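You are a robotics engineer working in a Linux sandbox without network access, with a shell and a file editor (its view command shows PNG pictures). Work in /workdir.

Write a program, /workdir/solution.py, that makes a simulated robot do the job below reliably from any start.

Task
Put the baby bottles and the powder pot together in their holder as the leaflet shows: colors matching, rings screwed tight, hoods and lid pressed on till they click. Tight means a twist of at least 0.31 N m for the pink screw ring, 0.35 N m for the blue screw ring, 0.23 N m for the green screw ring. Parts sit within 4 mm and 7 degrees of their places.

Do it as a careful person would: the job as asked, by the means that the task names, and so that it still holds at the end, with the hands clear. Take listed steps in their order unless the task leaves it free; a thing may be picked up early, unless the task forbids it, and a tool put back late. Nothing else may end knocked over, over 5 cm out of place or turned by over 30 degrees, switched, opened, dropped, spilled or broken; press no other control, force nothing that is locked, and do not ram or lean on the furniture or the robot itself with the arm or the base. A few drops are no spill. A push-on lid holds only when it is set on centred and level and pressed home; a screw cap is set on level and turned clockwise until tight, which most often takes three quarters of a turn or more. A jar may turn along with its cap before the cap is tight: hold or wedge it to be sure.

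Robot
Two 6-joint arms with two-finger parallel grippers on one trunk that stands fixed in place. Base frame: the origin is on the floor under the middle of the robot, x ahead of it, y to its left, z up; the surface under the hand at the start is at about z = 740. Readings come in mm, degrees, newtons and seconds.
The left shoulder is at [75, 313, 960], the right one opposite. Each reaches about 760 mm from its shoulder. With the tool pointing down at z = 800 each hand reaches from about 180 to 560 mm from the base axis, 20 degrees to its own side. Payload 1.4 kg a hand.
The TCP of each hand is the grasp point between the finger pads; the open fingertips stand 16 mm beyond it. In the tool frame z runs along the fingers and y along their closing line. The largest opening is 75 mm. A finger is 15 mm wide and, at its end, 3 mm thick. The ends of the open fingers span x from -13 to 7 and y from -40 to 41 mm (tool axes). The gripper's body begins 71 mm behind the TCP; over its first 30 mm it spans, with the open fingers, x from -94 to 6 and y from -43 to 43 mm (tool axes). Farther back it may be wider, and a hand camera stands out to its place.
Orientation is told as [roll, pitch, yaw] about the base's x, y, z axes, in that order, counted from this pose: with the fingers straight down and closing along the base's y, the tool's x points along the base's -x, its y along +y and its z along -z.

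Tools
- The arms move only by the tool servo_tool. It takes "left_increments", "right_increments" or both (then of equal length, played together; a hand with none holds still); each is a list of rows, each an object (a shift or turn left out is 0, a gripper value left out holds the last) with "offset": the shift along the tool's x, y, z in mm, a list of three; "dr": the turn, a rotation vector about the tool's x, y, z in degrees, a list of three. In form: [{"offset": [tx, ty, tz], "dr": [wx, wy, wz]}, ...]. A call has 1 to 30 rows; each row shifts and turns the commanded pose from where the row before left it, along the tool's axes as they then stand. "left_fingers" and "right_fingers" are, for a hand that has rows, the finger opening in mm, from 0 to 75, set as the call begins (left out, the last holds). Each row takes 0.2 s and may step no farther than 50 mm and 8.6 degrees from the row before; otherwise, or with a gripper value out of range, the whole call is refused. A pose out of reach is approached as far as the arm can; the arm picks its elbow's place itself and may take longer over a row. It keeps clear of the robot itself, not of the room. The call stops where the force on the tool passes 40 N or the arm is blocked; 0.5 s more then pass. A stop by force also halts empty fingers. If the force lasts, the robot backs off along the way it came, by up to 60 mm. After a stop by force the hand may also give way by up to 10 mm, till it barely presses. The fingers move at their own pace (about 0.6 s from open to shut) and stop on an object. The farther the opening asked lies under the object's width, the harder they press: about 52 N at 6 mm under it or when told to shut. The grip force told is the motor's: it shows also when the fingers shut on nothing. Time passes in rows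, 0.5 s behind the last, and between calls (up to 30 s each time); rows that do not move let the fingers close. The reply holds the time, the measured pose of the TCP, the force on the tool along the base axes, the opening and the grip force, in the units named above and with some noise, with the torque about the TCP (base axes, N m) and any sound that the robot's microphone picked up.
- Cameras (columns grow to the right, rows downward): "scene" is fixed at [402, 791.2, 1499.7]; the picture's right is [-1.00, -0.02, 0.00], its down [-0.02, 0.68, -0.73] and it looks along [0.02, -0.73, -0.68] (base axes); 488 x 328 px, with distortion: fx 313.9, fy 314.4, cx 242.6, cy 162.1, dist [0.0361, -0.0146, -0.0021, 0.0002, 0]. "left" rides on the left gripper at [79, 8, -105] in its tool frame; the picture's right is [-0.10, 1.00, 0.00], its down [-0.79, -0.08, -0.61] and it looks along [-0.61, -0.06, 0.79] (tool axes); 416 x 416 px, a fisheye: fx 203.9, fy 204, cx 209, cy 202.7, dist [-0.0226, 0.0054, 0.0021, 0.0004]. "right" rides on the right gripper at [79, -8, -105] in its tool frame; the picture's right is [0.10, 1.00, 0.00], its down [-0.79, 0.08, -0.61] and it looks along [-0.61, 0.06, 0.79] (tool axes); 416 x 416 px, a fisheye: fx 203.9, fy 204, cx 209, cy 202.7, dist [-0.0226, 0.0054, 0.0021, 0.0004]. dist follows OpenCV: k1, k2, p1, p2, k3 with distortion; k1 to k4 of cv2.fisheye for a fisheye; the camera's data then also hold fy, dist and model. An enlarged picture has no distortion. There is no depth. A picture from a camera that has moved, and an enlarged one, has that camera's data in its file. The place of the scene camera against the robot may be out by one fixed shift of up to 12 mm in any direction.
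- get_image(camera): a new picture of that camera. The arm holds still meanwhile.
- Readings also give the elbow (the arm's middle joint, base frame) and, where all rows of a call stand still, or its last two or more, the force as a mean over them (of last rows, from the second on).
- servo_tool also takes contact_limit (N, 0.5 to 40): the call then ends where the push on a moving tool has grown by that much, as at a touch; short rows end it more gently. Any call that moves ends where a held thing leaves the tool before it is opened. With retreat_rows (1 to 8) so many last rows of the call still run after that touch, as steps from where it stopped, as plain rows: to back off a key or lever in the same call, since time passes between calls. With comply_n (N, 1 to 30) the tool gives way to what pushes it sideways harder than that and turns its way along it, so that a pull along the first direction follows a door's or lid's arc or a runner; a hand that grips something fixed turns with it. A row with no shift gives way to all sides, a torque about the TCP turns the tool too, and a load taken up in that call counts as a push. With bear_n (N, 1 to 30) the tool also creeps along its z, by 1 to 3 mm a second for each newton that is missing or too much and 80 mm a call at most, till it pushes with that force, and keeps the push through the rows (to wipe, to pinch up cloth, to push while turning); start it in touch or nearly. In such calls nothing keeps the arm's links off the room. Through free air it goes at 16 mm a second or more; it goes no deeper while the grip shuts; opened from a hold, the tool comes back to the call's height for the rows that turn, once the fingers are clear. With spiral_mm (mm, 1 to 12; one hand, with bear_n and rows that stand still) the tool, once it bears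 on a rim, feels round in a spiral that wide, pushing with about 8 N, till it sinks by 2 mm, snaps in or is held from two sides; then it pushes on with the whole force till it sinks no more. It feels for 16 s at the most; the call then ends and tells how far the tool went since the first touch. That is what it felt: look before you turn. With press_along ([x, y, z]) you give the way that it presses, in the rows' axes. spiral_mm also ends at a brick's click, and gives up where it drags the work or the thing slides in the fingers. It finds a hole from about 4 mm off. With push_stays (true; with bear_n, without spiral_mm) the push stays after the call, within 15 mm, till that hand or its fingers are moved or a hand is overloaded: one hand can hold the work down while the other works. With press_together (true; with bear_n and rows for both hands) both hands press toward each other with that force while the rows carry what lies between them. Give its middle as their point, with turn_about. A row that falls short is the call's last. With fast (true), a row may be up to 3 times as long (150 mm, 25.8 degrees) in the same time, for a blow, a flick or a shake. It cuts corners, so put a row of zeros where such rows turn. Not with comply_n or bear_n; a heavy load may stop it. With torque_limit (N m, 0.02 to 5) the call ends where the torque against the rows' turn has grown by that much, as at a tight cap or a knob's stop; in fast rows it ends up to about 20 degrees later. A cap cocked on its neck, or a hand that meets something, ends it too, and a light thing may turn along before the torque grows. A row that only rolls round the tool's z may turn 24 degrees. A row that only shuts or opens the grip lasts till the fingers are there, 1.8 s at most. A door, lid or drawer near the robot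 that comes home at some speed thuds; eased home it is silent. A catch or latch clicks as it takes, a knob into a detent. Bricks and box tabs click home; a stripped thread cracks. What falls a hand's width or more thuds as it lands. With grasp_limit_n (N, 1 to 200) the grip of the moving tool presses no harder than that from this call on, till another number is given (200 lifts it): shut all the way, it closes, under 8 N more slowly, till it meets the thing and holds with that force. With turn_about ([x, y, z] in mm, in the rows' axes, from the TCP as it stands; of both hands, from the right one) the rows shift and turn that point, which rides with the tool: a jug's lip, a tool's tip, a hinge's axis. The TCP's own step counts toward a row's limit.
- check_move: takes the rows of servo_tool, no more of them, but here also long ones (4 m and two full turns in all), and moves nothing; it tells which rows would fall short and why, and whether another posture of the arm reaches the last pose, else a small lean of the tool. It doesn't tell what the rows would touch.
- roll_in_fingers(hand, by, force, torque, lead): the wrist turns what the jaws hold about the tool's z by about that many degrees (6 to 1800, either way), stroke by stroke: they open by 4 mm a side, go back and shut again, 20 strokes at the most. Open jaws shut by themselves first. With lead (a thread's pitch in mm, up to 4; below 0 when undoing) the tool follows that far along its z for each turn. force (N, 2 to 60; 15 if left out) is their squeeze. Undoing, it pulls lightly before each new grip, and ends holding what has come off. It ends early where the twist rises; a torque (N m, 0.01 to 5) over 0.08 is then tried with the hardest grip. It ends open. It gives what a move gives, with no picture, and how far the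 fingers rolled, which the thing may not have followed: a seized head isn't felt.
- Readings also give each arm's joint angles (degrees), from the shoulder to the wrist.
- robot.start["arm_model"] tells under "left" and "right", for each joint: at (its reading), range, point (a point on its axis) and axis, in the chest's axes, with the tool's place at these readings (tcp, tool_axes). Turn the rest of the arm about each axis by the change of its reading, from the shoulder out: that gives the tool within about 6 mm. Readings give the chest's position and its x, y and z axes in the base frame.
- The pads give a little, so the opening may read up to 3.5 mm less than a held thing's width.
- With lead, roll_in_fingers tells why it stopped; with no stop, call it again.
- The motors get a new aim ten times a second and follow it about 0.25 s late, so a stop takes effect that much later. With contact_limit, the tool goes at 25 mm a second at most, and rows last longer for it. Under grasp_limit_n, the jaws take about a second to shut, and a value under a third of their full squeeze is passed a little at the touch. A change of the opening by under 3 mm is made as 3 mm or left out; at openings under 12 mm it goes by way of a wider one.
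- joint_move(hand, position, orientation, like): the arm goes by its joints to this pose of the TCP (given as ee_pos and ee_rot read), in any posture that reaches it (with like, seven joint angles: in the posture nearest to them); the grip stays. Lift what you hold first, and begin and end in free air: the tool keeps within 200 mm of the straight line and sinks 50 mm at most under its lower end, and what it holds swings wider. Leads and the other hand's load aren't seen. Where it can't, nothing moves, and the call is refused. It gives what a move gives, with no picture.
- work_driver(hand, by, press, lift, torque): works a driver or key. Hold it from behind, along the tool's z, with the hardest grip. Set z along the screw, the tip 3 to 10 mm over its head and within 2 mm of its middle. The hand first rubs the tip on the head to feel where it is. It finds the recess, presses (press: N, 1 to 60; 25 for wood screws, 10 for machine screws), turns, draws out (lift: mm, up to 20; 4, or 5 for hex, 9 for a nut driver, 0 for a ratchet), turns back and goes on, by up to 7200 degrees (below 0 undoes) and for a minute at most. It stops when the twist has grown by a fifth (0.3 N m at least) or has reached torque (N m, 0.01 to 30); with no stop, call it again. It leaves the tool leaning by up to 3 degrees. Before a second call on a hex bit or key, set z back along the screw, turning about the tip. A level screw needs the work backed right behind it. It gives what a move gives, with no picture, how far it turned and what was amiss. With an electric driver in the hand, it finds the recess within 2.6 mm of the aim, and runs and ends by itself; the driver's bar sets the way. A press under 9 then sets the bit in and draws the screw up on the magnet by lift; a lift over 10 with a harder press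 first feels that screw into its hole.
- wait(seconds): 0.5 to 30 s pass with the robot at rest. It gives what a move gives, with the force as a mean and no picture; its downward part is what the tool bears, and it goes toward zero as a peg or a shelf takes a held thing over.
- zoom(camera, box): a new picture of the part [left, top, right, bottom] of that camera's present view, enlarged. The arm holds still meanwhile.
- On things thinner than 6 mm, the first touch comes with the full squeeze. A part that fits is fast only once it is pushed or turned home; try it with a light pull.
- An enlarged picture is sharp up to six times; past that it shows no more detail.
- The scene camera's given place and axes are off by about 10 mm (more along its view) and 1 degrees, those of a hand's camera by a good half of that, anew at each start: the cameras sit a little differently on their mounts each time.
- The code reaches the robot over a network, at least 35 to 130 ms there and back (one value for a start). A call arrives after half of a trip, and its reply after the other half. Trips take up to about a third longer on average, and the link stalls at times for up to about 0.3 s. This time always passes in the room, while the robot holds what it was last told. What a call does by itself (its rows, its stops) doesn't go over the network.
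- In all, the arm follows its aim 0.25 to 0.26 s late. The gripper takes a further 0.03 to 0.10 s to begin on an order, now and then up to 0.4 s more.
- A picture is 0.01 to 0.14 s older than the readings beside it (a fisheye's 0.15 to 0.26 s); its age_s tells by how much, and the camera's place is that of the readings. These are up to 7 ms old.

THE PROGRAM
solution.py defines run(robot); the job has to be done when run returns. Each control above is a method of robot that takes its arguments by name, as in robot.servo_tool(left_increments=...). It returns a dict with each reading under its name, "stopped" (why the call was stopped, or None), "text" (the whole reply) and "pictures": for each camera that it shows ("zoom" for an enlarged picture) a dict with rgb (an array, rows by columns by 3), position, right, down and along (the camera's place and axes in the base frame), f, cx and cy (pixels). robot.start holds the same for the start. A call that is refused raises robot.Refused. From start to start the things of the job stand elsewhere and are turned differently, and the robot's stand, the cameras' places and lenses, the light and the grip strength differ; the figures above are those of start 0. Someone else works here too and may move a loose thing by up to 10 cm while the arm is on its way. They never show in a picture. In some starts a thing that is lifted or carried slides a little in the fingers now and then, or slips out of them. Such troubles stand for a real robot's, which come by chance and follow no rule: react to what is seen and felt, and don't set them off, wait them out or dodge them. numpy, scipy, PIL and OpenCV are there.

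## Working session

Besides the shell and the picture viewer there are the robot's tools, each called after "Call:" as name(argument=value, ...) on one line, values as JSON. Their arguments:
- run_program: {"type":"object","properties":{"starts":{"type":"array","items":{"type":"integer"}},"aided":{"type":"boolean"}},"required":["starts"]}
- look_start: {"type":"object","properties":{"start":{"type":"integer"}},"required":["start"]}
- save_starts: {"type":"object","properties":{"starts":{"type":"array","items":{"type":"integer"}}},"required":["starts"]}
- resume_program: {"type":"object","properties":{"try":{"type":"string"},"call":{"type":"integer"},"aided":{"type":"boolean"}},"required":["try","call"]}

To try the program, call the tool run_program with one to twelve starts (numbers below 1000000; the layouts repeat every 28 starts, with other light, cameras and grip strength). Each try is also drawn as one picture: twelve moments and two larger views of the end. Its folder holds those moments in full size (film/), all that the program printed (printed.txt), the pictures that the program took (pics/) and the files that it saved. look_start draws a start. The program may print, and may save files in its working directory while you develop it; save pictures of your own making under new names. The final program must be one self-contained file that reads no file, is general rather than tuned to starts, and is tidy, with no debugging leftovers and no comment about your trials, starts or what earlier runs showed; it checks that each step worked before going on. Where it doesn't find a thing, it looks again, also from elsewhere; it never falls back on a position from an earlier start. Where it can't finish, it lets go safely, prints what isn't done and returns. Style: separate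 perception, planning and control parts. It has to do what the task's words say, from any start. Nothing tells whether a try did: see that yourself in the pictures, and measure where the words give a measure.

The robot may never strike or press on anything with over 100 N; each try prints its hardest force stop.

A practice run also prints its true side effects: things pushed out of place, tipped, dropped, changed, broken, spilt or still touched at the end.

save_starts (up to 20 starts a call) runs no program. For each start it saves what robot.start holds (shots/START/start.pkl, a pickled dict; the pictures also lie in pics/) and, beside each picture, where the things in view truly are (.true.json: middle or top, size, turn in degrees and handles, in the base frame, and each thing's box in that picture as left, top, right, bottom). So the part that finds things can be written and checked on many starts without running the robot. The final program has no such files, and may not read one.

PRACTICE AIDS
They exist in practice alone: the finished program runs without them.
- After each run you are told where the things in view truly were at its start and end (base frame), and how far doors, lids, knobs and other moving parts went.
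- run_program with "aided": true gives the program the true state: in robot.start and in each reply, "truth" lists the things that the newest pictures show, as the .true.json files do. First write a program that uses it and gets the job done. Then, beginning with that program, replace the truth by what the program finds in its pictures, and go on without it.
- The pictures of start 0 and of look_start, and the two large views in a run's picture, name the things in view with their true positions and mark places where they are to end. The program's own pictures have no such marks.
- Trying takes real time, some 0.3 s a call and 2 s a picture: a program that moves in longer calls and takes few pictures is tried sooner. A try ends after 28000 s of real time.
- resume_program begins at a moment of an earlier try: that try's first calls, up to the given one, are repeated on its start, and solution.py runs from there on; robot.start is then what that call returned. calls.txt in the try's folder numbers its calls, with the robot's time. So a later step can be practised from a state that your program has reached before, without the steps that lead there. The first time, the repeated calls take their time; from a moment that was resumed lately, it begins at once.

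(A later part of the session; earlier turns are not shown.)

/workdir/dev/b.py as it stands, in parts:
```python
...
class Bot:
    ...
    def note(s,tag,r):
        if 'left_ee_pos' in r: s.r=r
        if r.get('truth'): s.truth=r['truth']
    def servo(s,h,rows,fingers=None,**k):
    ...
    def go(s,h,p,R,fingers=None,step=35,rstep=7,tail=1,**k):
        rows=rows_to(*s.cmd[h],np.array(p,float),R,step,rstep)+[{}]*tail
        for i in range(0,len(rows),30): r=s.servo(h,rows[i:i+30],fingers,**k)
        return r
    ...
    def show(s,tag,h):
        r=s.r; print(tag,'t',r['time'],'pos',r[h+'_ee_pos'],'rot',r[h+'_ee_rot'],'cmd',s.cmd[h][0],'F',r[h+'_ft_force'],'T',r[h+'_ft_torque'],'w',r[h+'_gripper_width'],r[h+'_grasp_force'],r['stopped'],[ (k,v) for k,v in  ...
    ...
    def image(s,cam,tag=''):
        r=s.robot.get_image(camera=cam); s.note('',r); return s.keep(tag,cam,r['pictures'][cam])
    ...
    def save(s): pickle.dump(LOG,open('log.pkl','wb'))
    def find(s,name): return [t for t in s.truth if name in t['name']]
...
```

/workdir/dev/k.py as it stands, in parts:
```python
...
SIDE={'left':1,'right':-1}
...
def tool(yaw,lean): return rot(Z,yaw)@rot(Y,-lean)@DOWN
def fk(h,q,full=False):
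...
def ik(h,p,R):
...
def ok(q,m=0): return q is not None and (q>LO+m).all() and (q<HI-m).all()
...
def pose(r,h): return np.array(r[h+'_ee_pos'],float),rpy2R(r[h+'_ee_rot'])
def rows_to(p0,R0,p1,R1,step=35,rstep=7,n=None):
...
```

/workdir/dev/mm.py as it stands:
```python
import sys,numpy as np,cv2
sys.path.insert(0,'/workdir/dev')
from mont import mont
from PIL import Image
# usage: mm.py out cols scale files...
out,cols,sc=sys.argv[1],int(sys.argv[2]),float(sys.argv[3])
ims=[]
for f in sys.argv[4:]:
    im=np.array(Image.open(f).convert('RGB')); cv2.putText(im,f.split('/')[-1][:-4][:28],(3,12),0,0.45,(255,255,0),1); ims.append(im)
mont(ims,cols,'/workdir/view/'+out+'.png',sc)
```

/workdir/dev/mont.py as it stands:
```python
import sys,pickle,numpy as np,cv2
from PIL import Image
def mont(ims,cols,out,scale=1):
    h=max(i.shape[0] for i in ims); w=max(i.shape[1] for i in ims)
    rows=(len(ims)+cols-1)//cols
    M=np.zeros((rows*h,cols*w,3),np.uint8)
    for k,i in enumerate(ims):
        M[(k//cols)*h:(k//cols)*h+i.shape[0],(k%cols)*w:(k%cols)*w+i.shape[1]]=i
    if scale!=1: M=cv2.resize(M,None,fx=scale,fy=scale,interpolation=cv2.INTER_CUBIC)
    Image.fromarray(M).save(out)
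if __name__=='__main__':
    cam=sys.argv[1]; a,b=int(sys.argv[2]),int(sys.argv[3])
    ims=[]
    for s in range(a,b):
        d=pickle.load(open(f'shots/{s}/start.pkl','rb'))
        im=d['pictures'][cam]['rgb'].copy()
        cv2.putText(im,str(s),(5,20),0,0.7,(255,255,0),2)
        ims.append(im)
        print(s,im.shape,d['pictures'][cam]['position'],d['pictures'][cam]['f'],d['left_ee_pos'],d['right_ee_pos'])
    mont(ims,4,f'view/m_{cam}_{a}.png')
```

Call:
run_program(starts=[1], aided=true)

```text
start 1: the program ran to its end; ended at 25 s after 35 calls; force stops 0; side effects: none; picture: runs/006_start1/film.png
truly, at the start (base frame, mm): bottle holder middle [484.0, -30.0, 757.0], turned -90.0 degrees; pink baby bottle middle [417.0, 215.0, 796.0], turned 59.0 degrees; vent tube middle [631.0, -349.0, 756.0], turned 135.0 degrees; rubber teat middle [376.0, -79.0, 758.0], turned 10.0 degrees; blue baby bottle middle [558.0, 289.0, 796.0], turned -125.0 degrees; vent tube middle [385.0, -349.0, 752.0], turned 47.0 degrees; rubber teat middle [453.0, -449.0, 758.0], turned 89.0 degrees; green baby bottle middle [601.0, -70.0, 796.0], turned -53.0 degrees; vent tube middle [604.0, -208.0, 752.0], turned 24.0 degrees; rubber teat middle [652.0, -276.0, 758.0], turned -88.0 degrees; milk powder pot middle [438.0, 354.0, 770.0], turned 147.0 degrees; pink screw ring middle [317.0, -151.0, 751.0], turned 71.0 degrees; pink bottle hood middle [507.0, 457.0, 762.0], turned 156.0 degrees; blue screw ring middle [615.0, -160.0, 751.0], turned -176.0 degrees; blue bottle hood middle [291.0, 431.0, 762.0], turned -160.0 degrees; green screw ring middle [283.0, -301.0, 751.0], turned -179.0 degrees
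truly, at the end (base frame, mm): bottle holder middle [484.0, -30.0, 757.0], turned -90.0 degrees; pink baby bottle middle [417.0, 215.0, 796.0], turned 59.0 degrees; vent tube middle [631.0, -349.0, 756.0], turned 135.0 degrees; rubber teat middle [376.0, -79.0, 758.0], turned 10.0 degrees; blue baby bottle middle [558.0, 289.0, 796.0], turned -125.0 degrees; vent tube middle [385.0, -349.0, 752.0], turned 47.0 degrees; rubber teat middle [453.0, -449.0, 758.0], turned 89.0 degrees; green baby bottle middle [601.0, -70.0, 796.0], turned -53.0 degrees; vent tube middle [604.0, -208.0, 752.0], turned 24.0 degrees; rubber teat middle [652.0, -276.0, 758.0], turned -88.0 degrees; milk powder pot middle [438.0, 354.0, 770.0], turned 147.0 degrees; pink screw ring middle [317.0, -151.0, 751.0], turned 71.0 degrees; pink bottle hood middle [507.0, 457.0, 762.0], turned 156.0 degrees; blue screw ring middle [615.0, -160.0, 751.0], turned -176.0 degrees; blue bottle hood middle [291.0, 431.0, 762.0], turned -160.0 degrees; green screw ring middle [283.0, -301.0, 751.0], turned -179.0 degrees
g t 2.7 pos [330.4, 398.4, 993.2] rot [0.3, 0.3, -43.9] cmd [330. 400. 990.] F [0.0, -0.5, 0.8] T [0.01, 0.02, 0.03] w 75.0 0.1 None []
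g t 4.8 pos [331.0, 398.2, 992.6] rot [0.3, 0.2, -43.9] cmd [330. 400. 990.] F [0.8, -0.7, 0.4] T [0.02, 0.02, 0.02] w 0.0 44.1 None []
g t 7.1 pos [331.2, 398.3, 992.0] rot [0.3, 0.2, -43.9] cmd [330. 400. 990.] F [0.0, -0.6, 0.4] T [-0.01, 0.01, 0.01] w 50.2 0.1 None []
g t 11.2 pos [329.7, 398.6, 980.3] rot [0.4, 0.5, 45.2] cmd [330. 400. 980.] F [0.5, -0.5, 0.6] T [0.0, 0.0, -0.02] w 75.0 0.1 None []
g t 14.1 pos [329.4, 400.6, 979.7] rot [0.0, 0.3, 0.7] cmd [330. 400. 980.] F [0.9, 1.0, 0.3] T [0.01, 0.02, -0.01] w 75.0 0.1 None []
g t 16.9 pos [330.5, 399.3, 905.4] rot [0.0, -0.2, 45.0] cmd [330. 400. 900.] F [0.7, -0.4, 1.3] T [0.01, 0.04, -0.08] w 75.0 0.1 None []
g t 20.9 pos [328.1, 400.1, 898.4] rot [-0.8, 0.4, -43.3] cmd [330. 400. 900.] F [1.5, 0.6, -0.1] T [0.0, 0.0, 0.03] w 75.0 0.1 None []
```

```bash
cd /workdir; cat > dev/rect.py <<'E'
from k import *
import cv2
from mont import mont
def proj(pic,P):
    v=(np.asarray(P,float)-pic['position'])@np.c_[pic['right'],pic['down'],pic['along']]
    return v[...,:2]/v[...,2:]*pic['f']+[pic['cx'],pic['cy']]
def rect(pic,o,a,b,ra,rb,k=4,grid=10,gamma=1):
    u=np.arange(ra[0]*k,ra[1]*k)/k; v=np.arange(rb[0]*k,rb[1]*k)/k
    U,V=np.meshgrid(u,v); m=proj(pic,o+U[...,None]*a+V[...,None]*b).astype(np.float32)
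    im=cv2.remap(pic['rgb'],m[...,0],m[...,1],cv2.INTER_CUBIC)
    im=(255*(im/255.)**gamma).astype(np.uint8); ov=im.copy()
    for x in range(int(np.ceil(ra[0]/grid))*grid,ra[1],grid):
        cv2.line(ov,(int((x-ra[0])*k),0),(int((x-ra[0])*k),9999),(255,255,0) if x==0 else (255,255,255),1)
    for y in range(int(np.ceil(rb[0]/grid))*grid,rb[1],grid):
        cv2.line(ov,(0,int((y-rb[0])*k)),(9999,int((y-rb[0])*k)),(255,255,0) if y==0 else (255,255,255),1)
    im=cv2.addWeighted(im,0.75,ov,0.25,0)
    for x in range(int(np.ceil(ra[0]/grid/2))*grid*2,ra[1],grid*2): cv2.putText(im,str(x),(int((x-ra[0])*k),10),0,0.35,(255,255,0))
    for y in range(int(np.ceil(rb[0]/grid/2))*grid*2,rb[1],grid*2): cv2.putText(im,str(y),(0,int((y-rb[0])*k)),0,0.35,(255,255,0))
    return im
E
cd dev; python3 - <<'E'
from rect import *
L=pickle.load(open('../runs/006_start1/log.pkl','rb'))
ims=[]
for i in (1,3,5,7,10,11):
    l=L[i];p,R=pose(l['r'],'left')
    side=i in(7,10)
    ims.append(rect(l['pic'],p,R[:,0] if side else R[:,1],R[:,2],(-110,105),(-200,30) if i<10 else (-200,30),k=3,gamma=0.45))
mont(ims,3,'../view/a.png')
mont([(255*(L[i]['pic']['rgb']/255.)**.45).astype(np.uint8) for i in (0,2,6,8,9,10,11)],4,'../view/b.png')
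E
```

```text
(no output)
```

View /workdir/view/a.png

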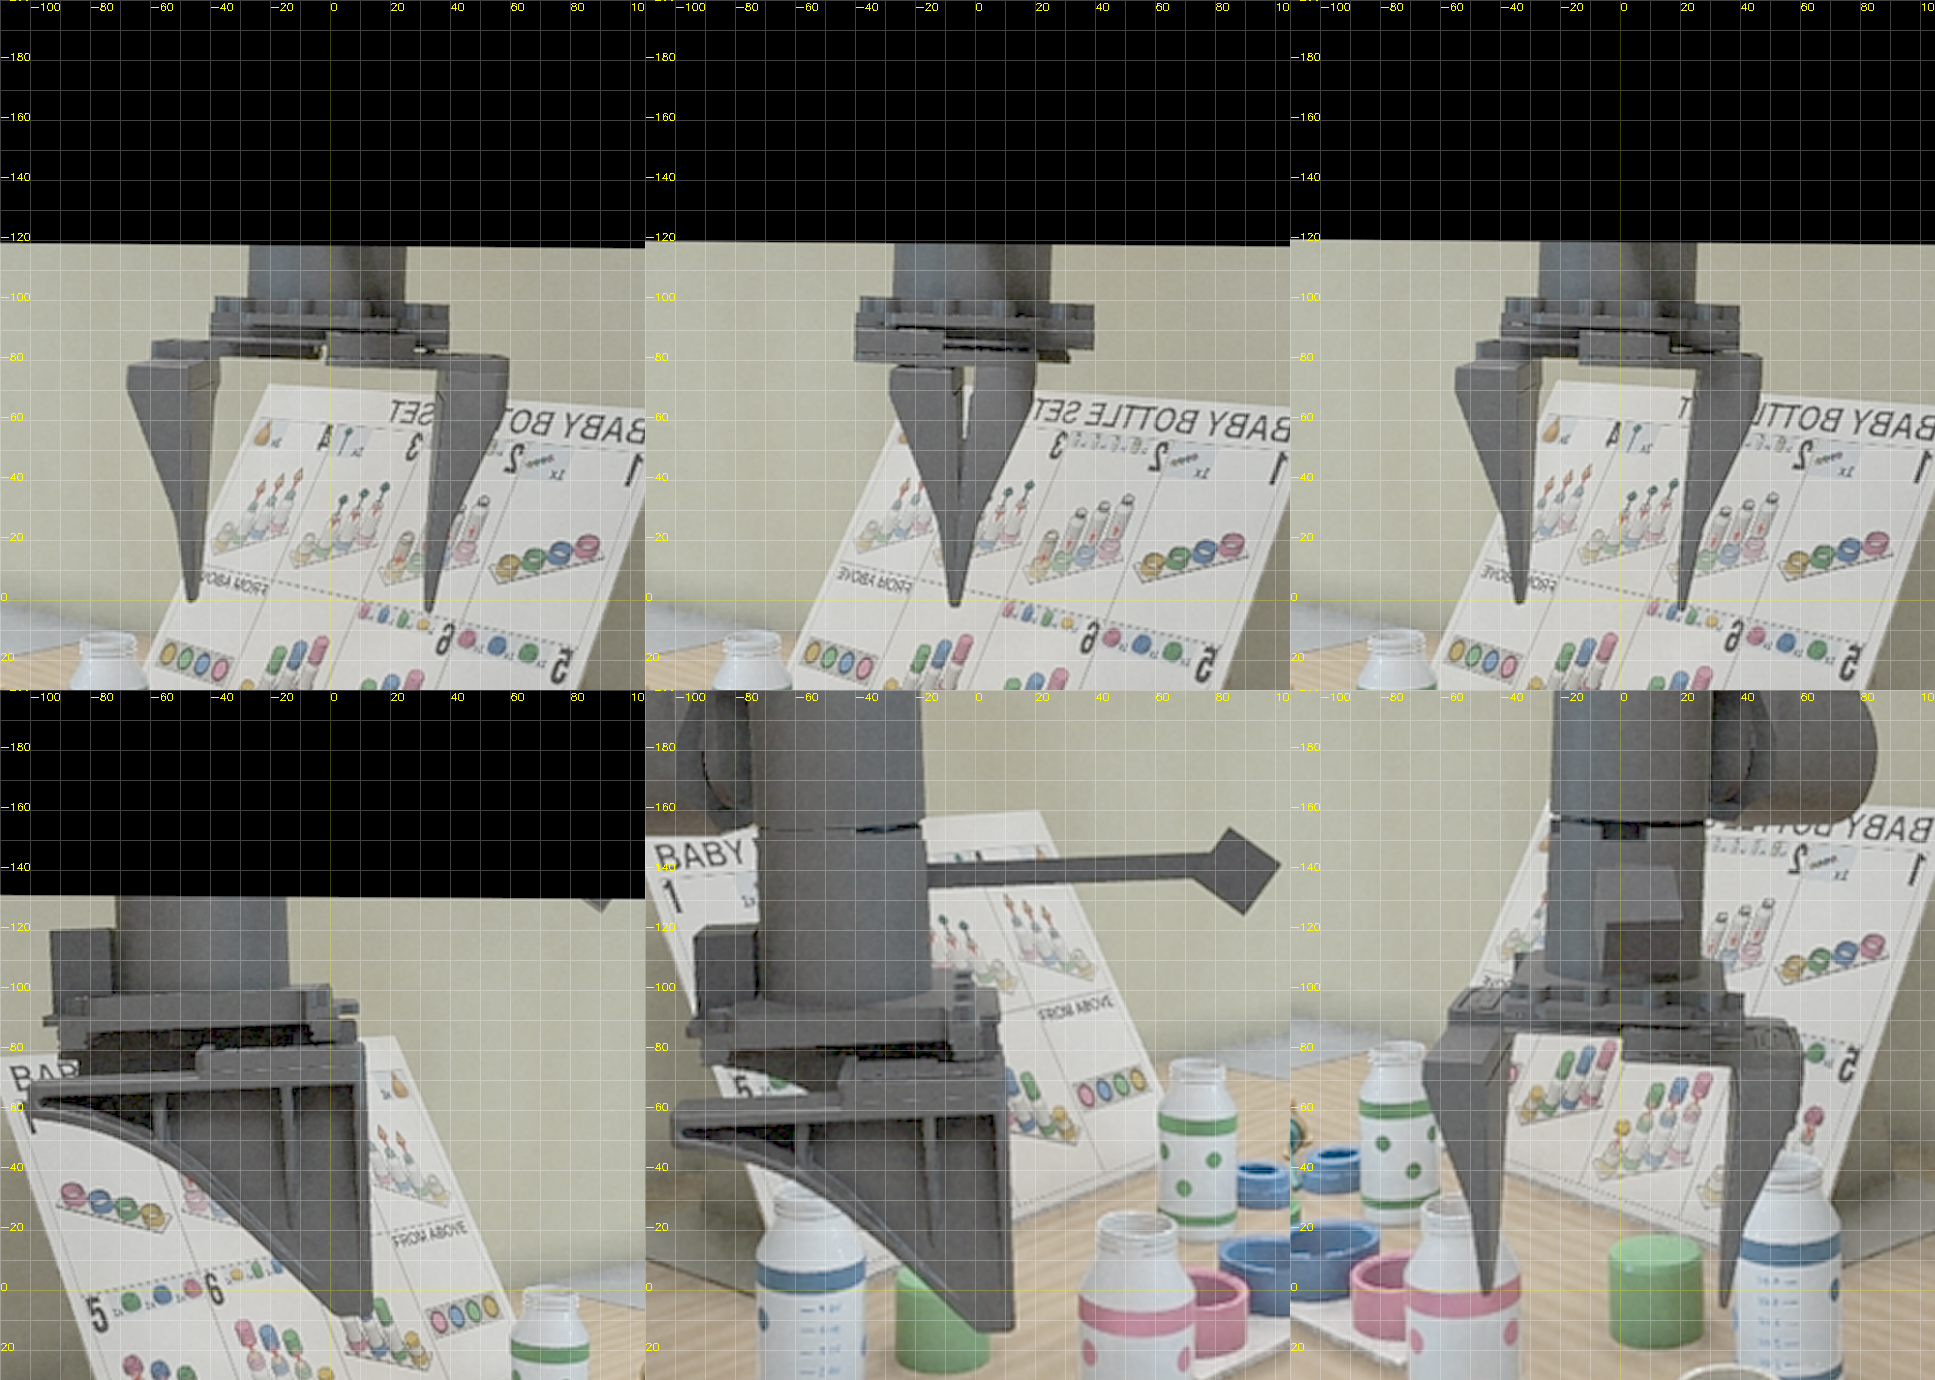

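View /workdir/view/b.png

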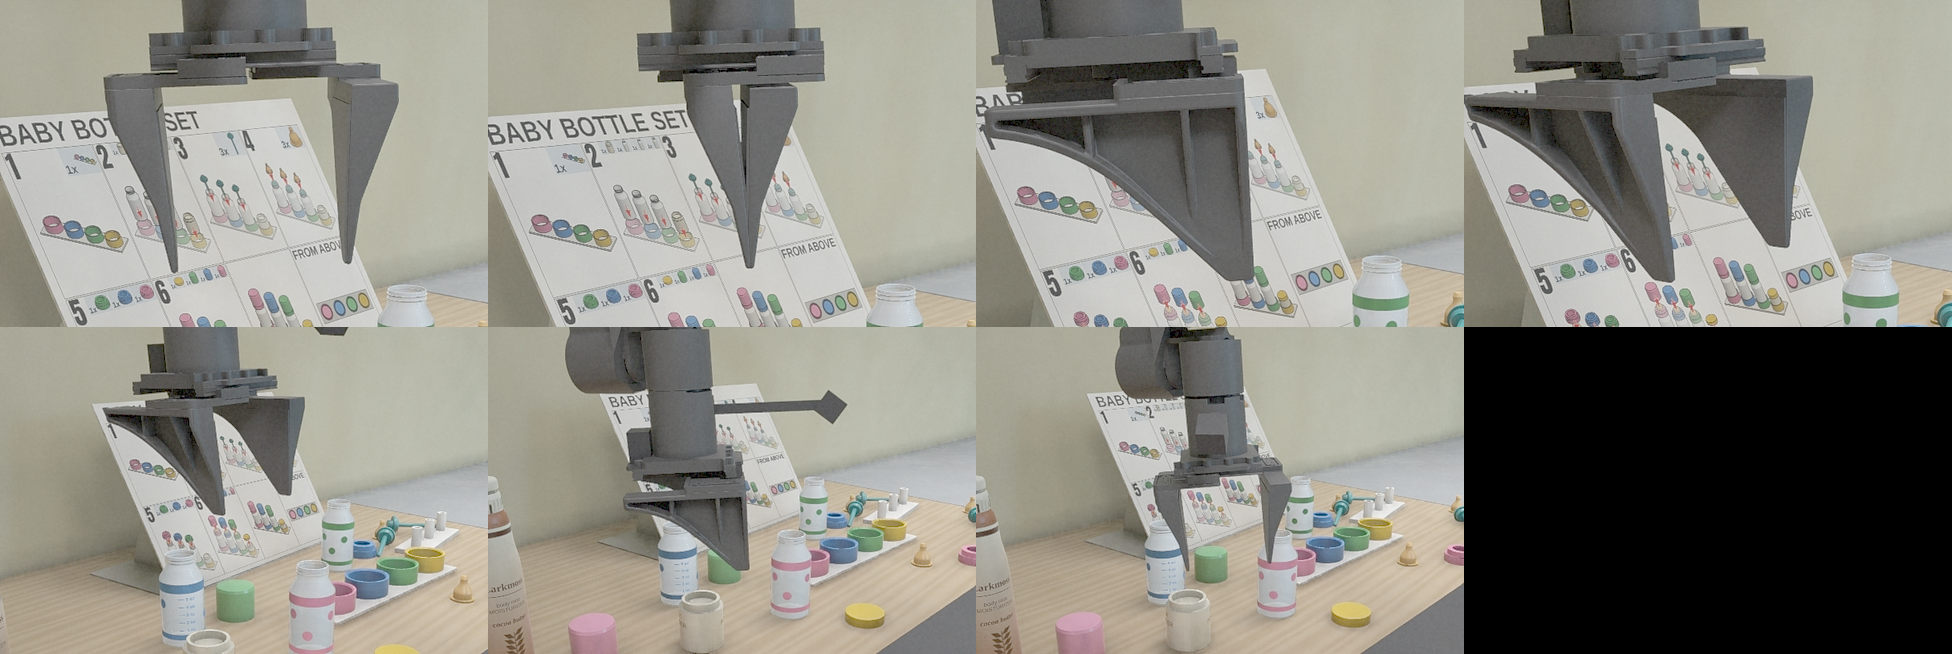

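```bash
cd /workdir; cat > exp/e3.py <<'E'
def run(robot):
    b=Bot(robot); h='right'
    t=b.find('holder')[0]; c=np.array(t['centre']); a=np.radians(t['yaw']); d=np.array([np.cos(a),np.sin(a),0])
    w=c+d*(38+29)
    b.go(h,[w[0],w[1],900],tool(0,0),22); b.show('above',h); b.image(h)
    b.go(h,[w[0],w[1],810],tool(0,0),22,tail=3); b.show('above',h); b.image(h)
    w=c+d*(114+29)
    b.go(h,[w[0],w[1],810],tool(0,0),40,tail=3); b.show('above',h); b.image(h)
    b.go(h,[w[0],w[1],776],tool(0,0),40,step=10,tail=3); b.show('down',h); b.image(h)
    b.servo(h,[{}]*6,0); b.show('grip',h); b.image(h)
    for i in range(4):
        b.go(h,b.cmd[h][0]+[0,-20,0],tool(0,0),step=5,tail=0); b.show('drag',h)
    b.image(h); print(b.find('holder'))
    for i in range(3):
        b.go(h,b.cmd[h][0]+[0,0,10],tool(0,0),step=5,tail=3); b.show('lift',h)
    b.image('scene'); print(b.find('holder'))
    b.go(h,b.cmd[h][0]+[0,0,-30],tool(0,0),step=5,tail=3); b.show('lower',h)
    b.servo(h,[{}]*4,30)
    b.go(h,b.cmd[h][0]+[0,0,100],tool(0,0))
    b.save()
E
cat dev/k.py dev/b.py exp/e3.py > solution.py
cd dev; python3 - <<'E'
from rect import *
L=pickle.load(open('../runs/006_start1/log.pkl','rb'))
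print([l['tag'] for l in L])
mont([(255*(l['pic']['rgb']/255.)**.6).astype(np.uint8) for l in L[12:]],4,'../view/b.png')
E
```

```text
['grip', 'grip', 'grip', 'grip', 'grip', 'grip', 'grip', 'grip', 'grip', 'grip', 'grip', 'grip', 'pink baby bottle', 'vent tube', 'rubber teat', 'blue baby bottle', 'vent tube', 'rubber teat', 'green baby bottle', 'vent tube', 'rubber teat', 'milk powder pot', 'pink screw ring', 'pink bottle hood', 'blue screw ring', 'blue bottle hood', 'green screw ring']
```

Call:
run_program(starts=[20], aided=true)

```text
start 20: the program ran to its end; ended at 25 s after 22 calls; force stops 0; side effects: none; picture: runs/007_start20/film.png
truly, at the start (base frame, mm): bottle holder middle [393.0, -203.0, 757.0], turned -89.0 degrees; pink baby bottle middle [376.0, 174.0, 796.0], turned -142.0 degrees; vent tube middle [565.0, -282.0, 752.0], turned -114.0 degrees; rubber teat middle [244.0, -109.0, 758.0], turned 109.0 degrees; blue baby bottle middle [345.0, 16.0, 796.0], turned -98.0 degrees; vent tube middle [441.0, -524.0, 756.0], turned -123.0 degrees; rubber teat middle [389.0, -434.0, 758.0], turned 12.0 degrees; green baby bottle middle [290.0, 112.0, 796.0], turned -101.0 degrees; vent tube middle [564.0, -497.0, 752.0], turned -172.0 degrees; rubber teat middle [321.0, -574.0, 758.0], turned -122.0 degrees; milk powder pot middle [515.0, -174.0, 770.0], turned 19.0 degrees; pink screw ring middle [595.0, -593.0, 751.0], turned 151.0 degrees; pink bottle hood middle [523.0, 172.0, 762.0], turned -131.0 degrees; blue screw ring middle [308.0, -444.0, 751.0], turned 37.0 degrees; blue bottle hood middle [266.0, 12.0, 762.0], turned -115.0 degrees; green screw ring middle [272.0, -333.0, 751.0], turned 86.0 degrees
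truly, at the end (base frame, mm): bottle holder middle [408.0, -272.0, 757.0], turned -94.0 degrees; pink baby bottle middle [376.0, 174.0, 796.0], turned -142.0 degrees; vent tube middle [565.0, -282.0, 752.0], turned -114.0 degrees; rubber teat middle [244.0, -109.0, 758.0], turned 109.0 degrees; blue baby bottle middle [345.0, 16.0, 796.0], turned -98.0 degrees; vent tube middle [441.0, -524.0, 756.0], turned -123.0 degrees; rubber teat middle [388.0, -444.0, 758.0], turned 10.0 degrees; green baby bottle middle [290.0, 112.0, 796.0], turned -101.0 degrees; vent tube middle [564.0, -497.0, 752.0], turned -172.0 degrees; rubber teat middle [321.0, -574.0, 758.0], turned -122.0 degrees; milk powder pot middle [515.0, -174.0, 770.0], turned 19.0 degrees; pink screw ring middle [595.0, -593.0, 751.0], turned 151.0 degrees; pink bottle hood middle [523.0, 172.0, 762.0], turned -131.0 degrees; blue screw ring middle [308.0, -444.0, 751.0], turned 37.0 degrees; blue bottle hood middle [266.0, 12.0, 762.0], turned -115.0 degrees; green screw ring middle [272.0, -333.0, 751.0], turned 86.0 degrees
above t 1.6 pos [389.2, -266.7, 901.1] rot [0.3, 0.5, 0.1] cmd [ 394.17 -269.99  900.  ] F [-2.2, 0.6, -0.9] T [0.03, 0.02, 0.01] w 21.8 0.1 None []
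above t 3.4 pos [395.7, -266.9, 815.9] rot [0.4, -0.5, 0.1] cmd [ 394.17 -269.99  810.  ] F [0.1, 0.1, 1.6] T [0.0, 0.0, 0.0] w 21.8 0.0 None []
above t 5.2 pos [393.1, -343.9, 813.3] rot [0.2, -0.2, -0.2] cmd [ 395.5  -345.98  810.  ] F [-1.7, 0.5, -0.1] T [0.01, -0.02, -0.01] w 40.0 0.1 None []
down t 7.2 pos [397.4, -344.5, 782.6] rot [0.2, -0.5, -0.2] cmd [ 395.5  -345.98  776.  ] F [0.4, -0.6, 0.8] T [0.0, 0.05, 0.0] w 40.0 0.0 None []
grip t 9.4 pos [396.7, -347.8, 782.1] rot [-0.6, -0.4, 0.4] cmd [ 395.5  -345.98  776.  ] F [1.1, -0.6, 1.6] T [0.01, -0.02, 0.15] w 4.8 59.0 None []
drag t 10.8 pos [396.1, -353.6, 781.9] rot [1.4, -0.4, 0.5] cmd [ 395.5  -365.98  776.  ] F [-0.9, 3.7, 1.9] T [-0.13, -0.04, 0.04] w 4.8 59.1 None []
drag t 12.2 pos [396.2, -373.0, 781.9] rot [1.8, -0.4, 0.1] cmd [ 395.5  -385.98  776.  ] F [-2.7, 3.9, 2.5] T [-0.15, -0.09, 0.03] w 4.8 59.2 None []
drag t 13.6 pos [396.1, -391.4, 782.4] rot [2.4, -0.4, -0.1] cmd [ 395.5  -405.98  776.  ] F [-1.5, 3.3, 1.6] T [-0.15, -0.05, 0.02] w 4.8 58.7 None []
drag t 14.9 pos [396.1, -412.5, 782.4] rot [2.0, -0.2, 0.1] cmd [ 395.5  -425.98  776.  ] F [-2.6, 3.9, 2.3] T [-0.23, -0.1, -0.01] w 4.8 59.1 None []
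[{'name': 'bottle holder', 'centre': [408.0, -259.0, 757.0], 'size': [320.0, 80.0, 34.0], 'yaw': -95.0, 'tilt': 0, 'foot_top_z': [740.0, 774.0]}]
lift t 16.5 pos [393.9, -417.9, 783.1] rot [1.2, 0.1, -0.1] cmd [ 395.5  -425.98  786.  ] F [-1.5, 1.8, -2.8] T [-0.11, -0.03, 0.02] w 4.8 58.7 None []
lift t 18.1 pos [393.7, -419.5, 785.4] rot [1.0, 0.3, -0.1] cmd [ 395.5  -425.98  796.  ] F [-1.3, 1.3, -2.3] T [-0.12, -0.05, 0.04] w 4.8 59.2 None []
lift t 19.6 pos [393.2, -421.6, 792.4] rot [0.4, 0.8, -0.1] cmd [ 395.5  -425.98  806.  ] F [1.0, 0.1, -3.4] T [-0.15, -0.02, -0.04] w 4.8 59.2 None []
[{'name': 'bottle holder', 'centre': [406.0, -270.0, 762.0], 'size': [320.0, 80.0, 34.0], 'yaw': -95.0, 'tilt': 2, 'foot_top_z': [740.0, 783.0]}]
lower t 22.1 pos [397.9, -423.9, 783.3] rot [0.0, -0.4, 0.2] cmd [ 395.5  -425.98  776.  ] F [-0.3, 0.7, 1.6] T [0.0, -0.01, 0.04] w 4.8 59.3 None []
```

View /workdir/view/b.png

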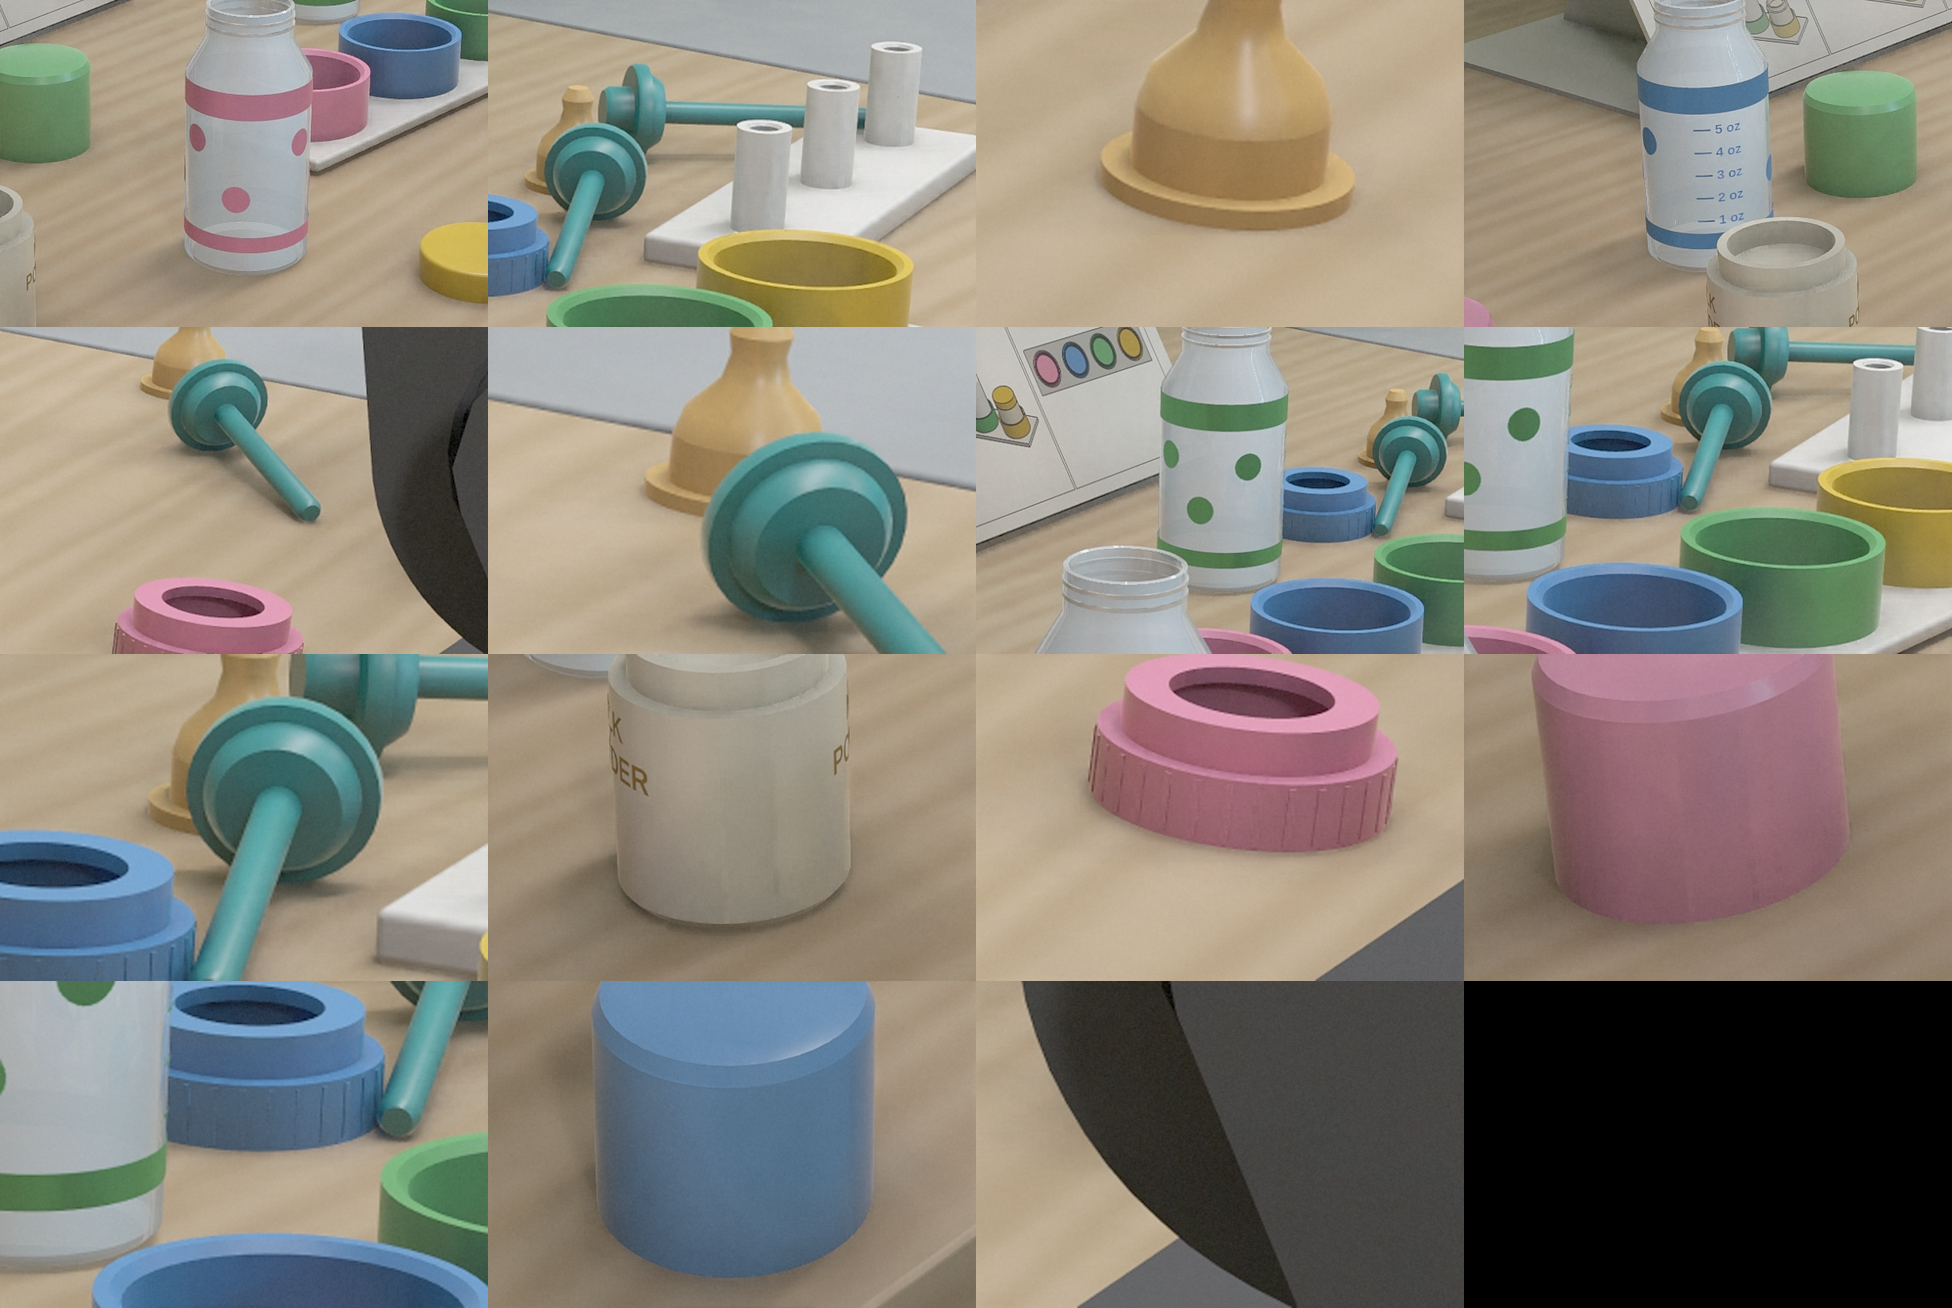

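```bash
cd /workdir; python3 dev/mm.py a 3 1.4 runs/007_start20/pics/0[0-9][1-9]_right.png runs/007_start20/pics/010_right.png 2>/dev/null || python3 dev/mm.py a 3 1.4 $(ls runs/007_start20/pics/*_right.png | tail -n +2)
```

```text
(no output)
```

View /workdir/view/a.png

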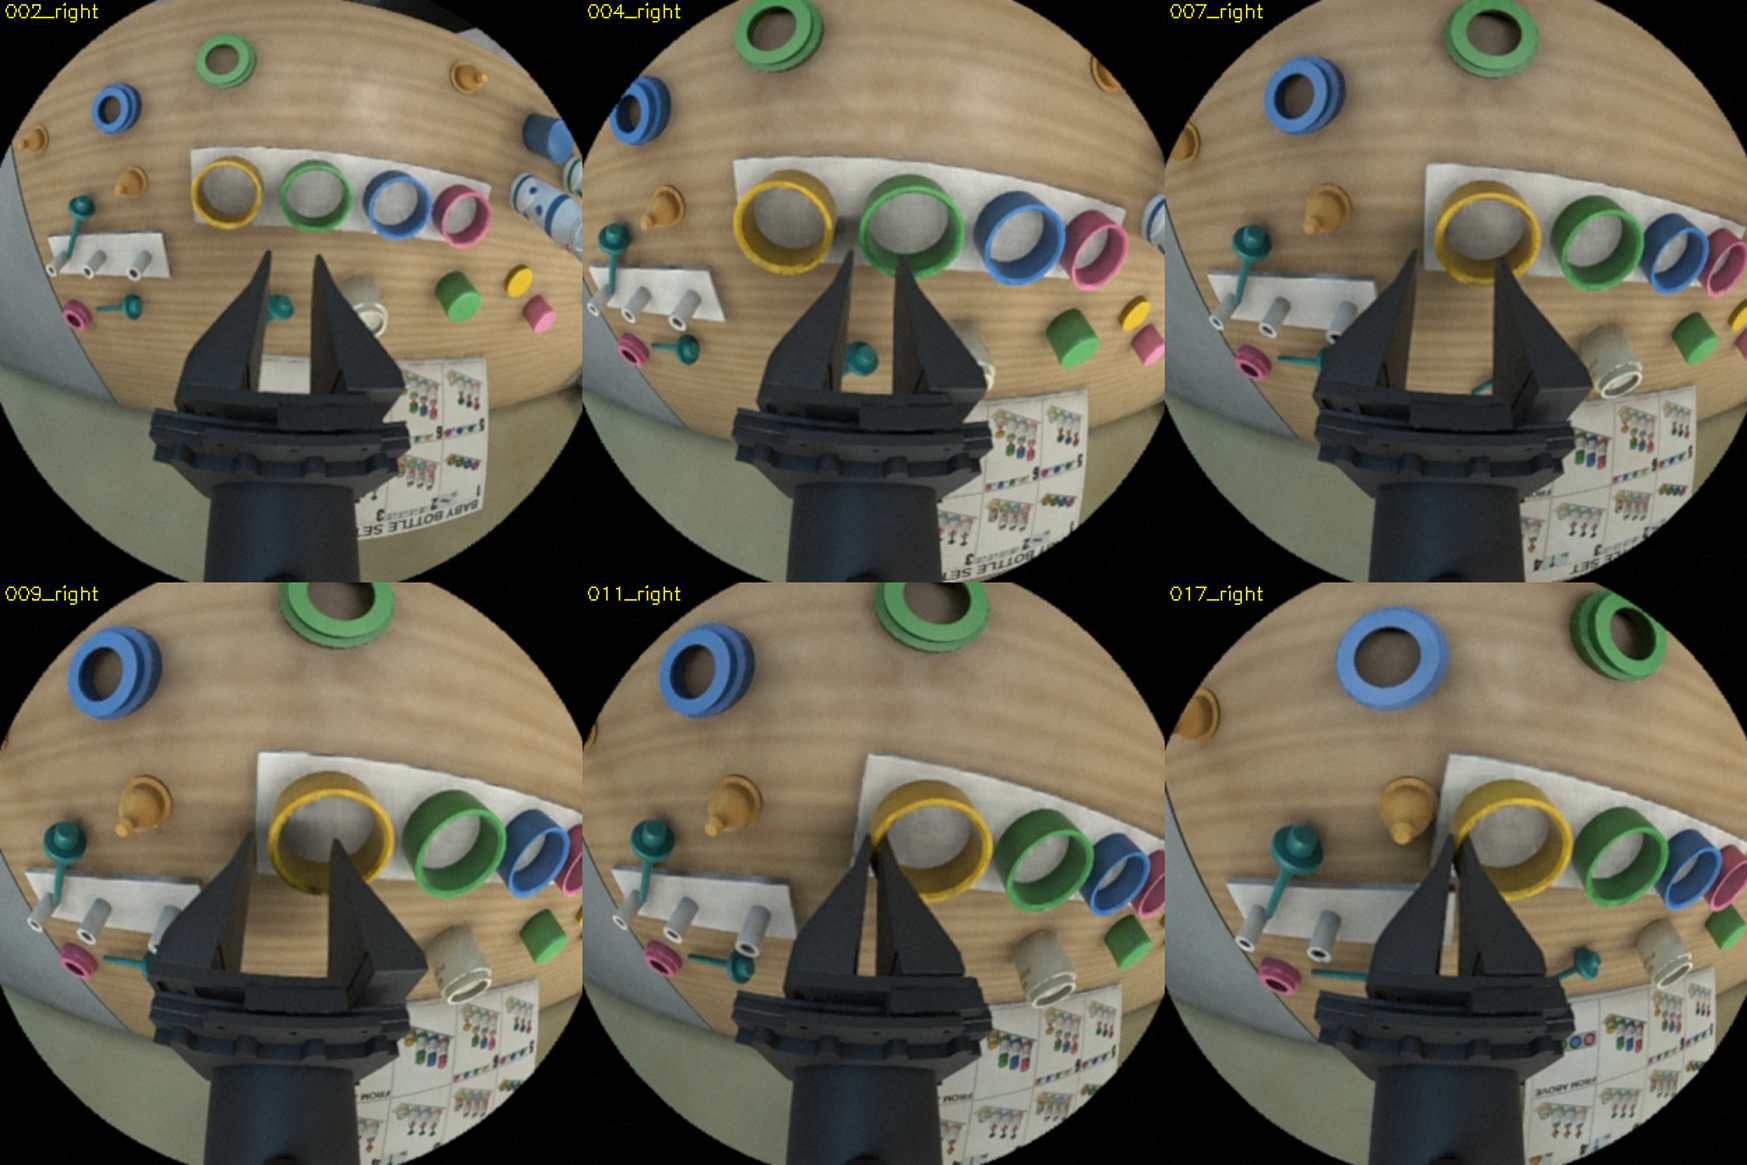

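```bash
cd /workdir; cat > exp/e4.py <<'E'
def run(robot):
    b=Bot(robot); rng=np.random.default_rng(1)
    def both(Q,tail=2):
        q0={h:ik(h,*b.cmd[h]) for h in SIDE}
        n=max(1,int(np.ceil(max((np.abs(Q[h]-q0[h])/[4,4,4,5,6,7]).max() for h in SIDE))))
        while True:
            rows={h:[] for h in SIDE}
            for h in SIDE:
                a=b.cmd[h]
                for i in range(1,n+1):
                    c=fk(h,q0[h]+(Q[h]-q0[h])*i/n); rows[h]+=rows_to(*a,*c,step=48,rstep=8.3); a=c
            if all(len(rows[h])==n for h in SIDE): break
            n+=1
        for h in SIDE: rows[h]+=[{}]*tail
        for i in range(0,n+tail,30):
            r=robot.servo_tool(left_increments=rows['left'][i:i+30],right_increments=rows['right'][i:i+30]); b.note('',r)
            if r['stopped']: print(r['stopped'])
        for h in SIDE: b.cmd[h]=fk(h,Q[h])
    def sample(h):
        s=SIDE[h]
        while True:
            p=rng.uniform([230,130,900],[560,450,990])*[1,s,1]
            az=np.degrees(np.arctan2(p[1]-300*s,p[0]-60))
            R=tool(az+rng.uniform(-100,100),rng.uniform(-20,45))
            q=ik(h,p,R)
            cam=p+R@[85,0,-122]
            if ok(q,6) and q[2]>28 and cam[1]*s>80 and cam[0]>170 and cam[0]<600 and cam[2]>920 and (p+R@[-50,0,-160])[1]*s>130:
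                t=cam+R@[-.61,0,.79]*(cam[2]-740)/max(.1,-(R@[-.61,0,.79])[2])
                if 250<t[0]<800 and -500<t[1]<350: return q
    for k in range(22):
        Q={h:sample(h) for h in SIDE}; both(Q)
        for h in SIDE: b.image(h,'big')
        for m in range(2):
            Q={h:Q[h]+rng.choice([-1,1],6)*rng.uniform(.5,3.5,6) if m==0 else Q[h]+rng.uniform(-2,2,6) for h in SIDE}; both(Q)
            for h in SIDE: b.image(h,'small')
    b.save()
E
cat dev/k.py dev/b.py exp/e4.py > solution.py
```

```text
(no output)
```

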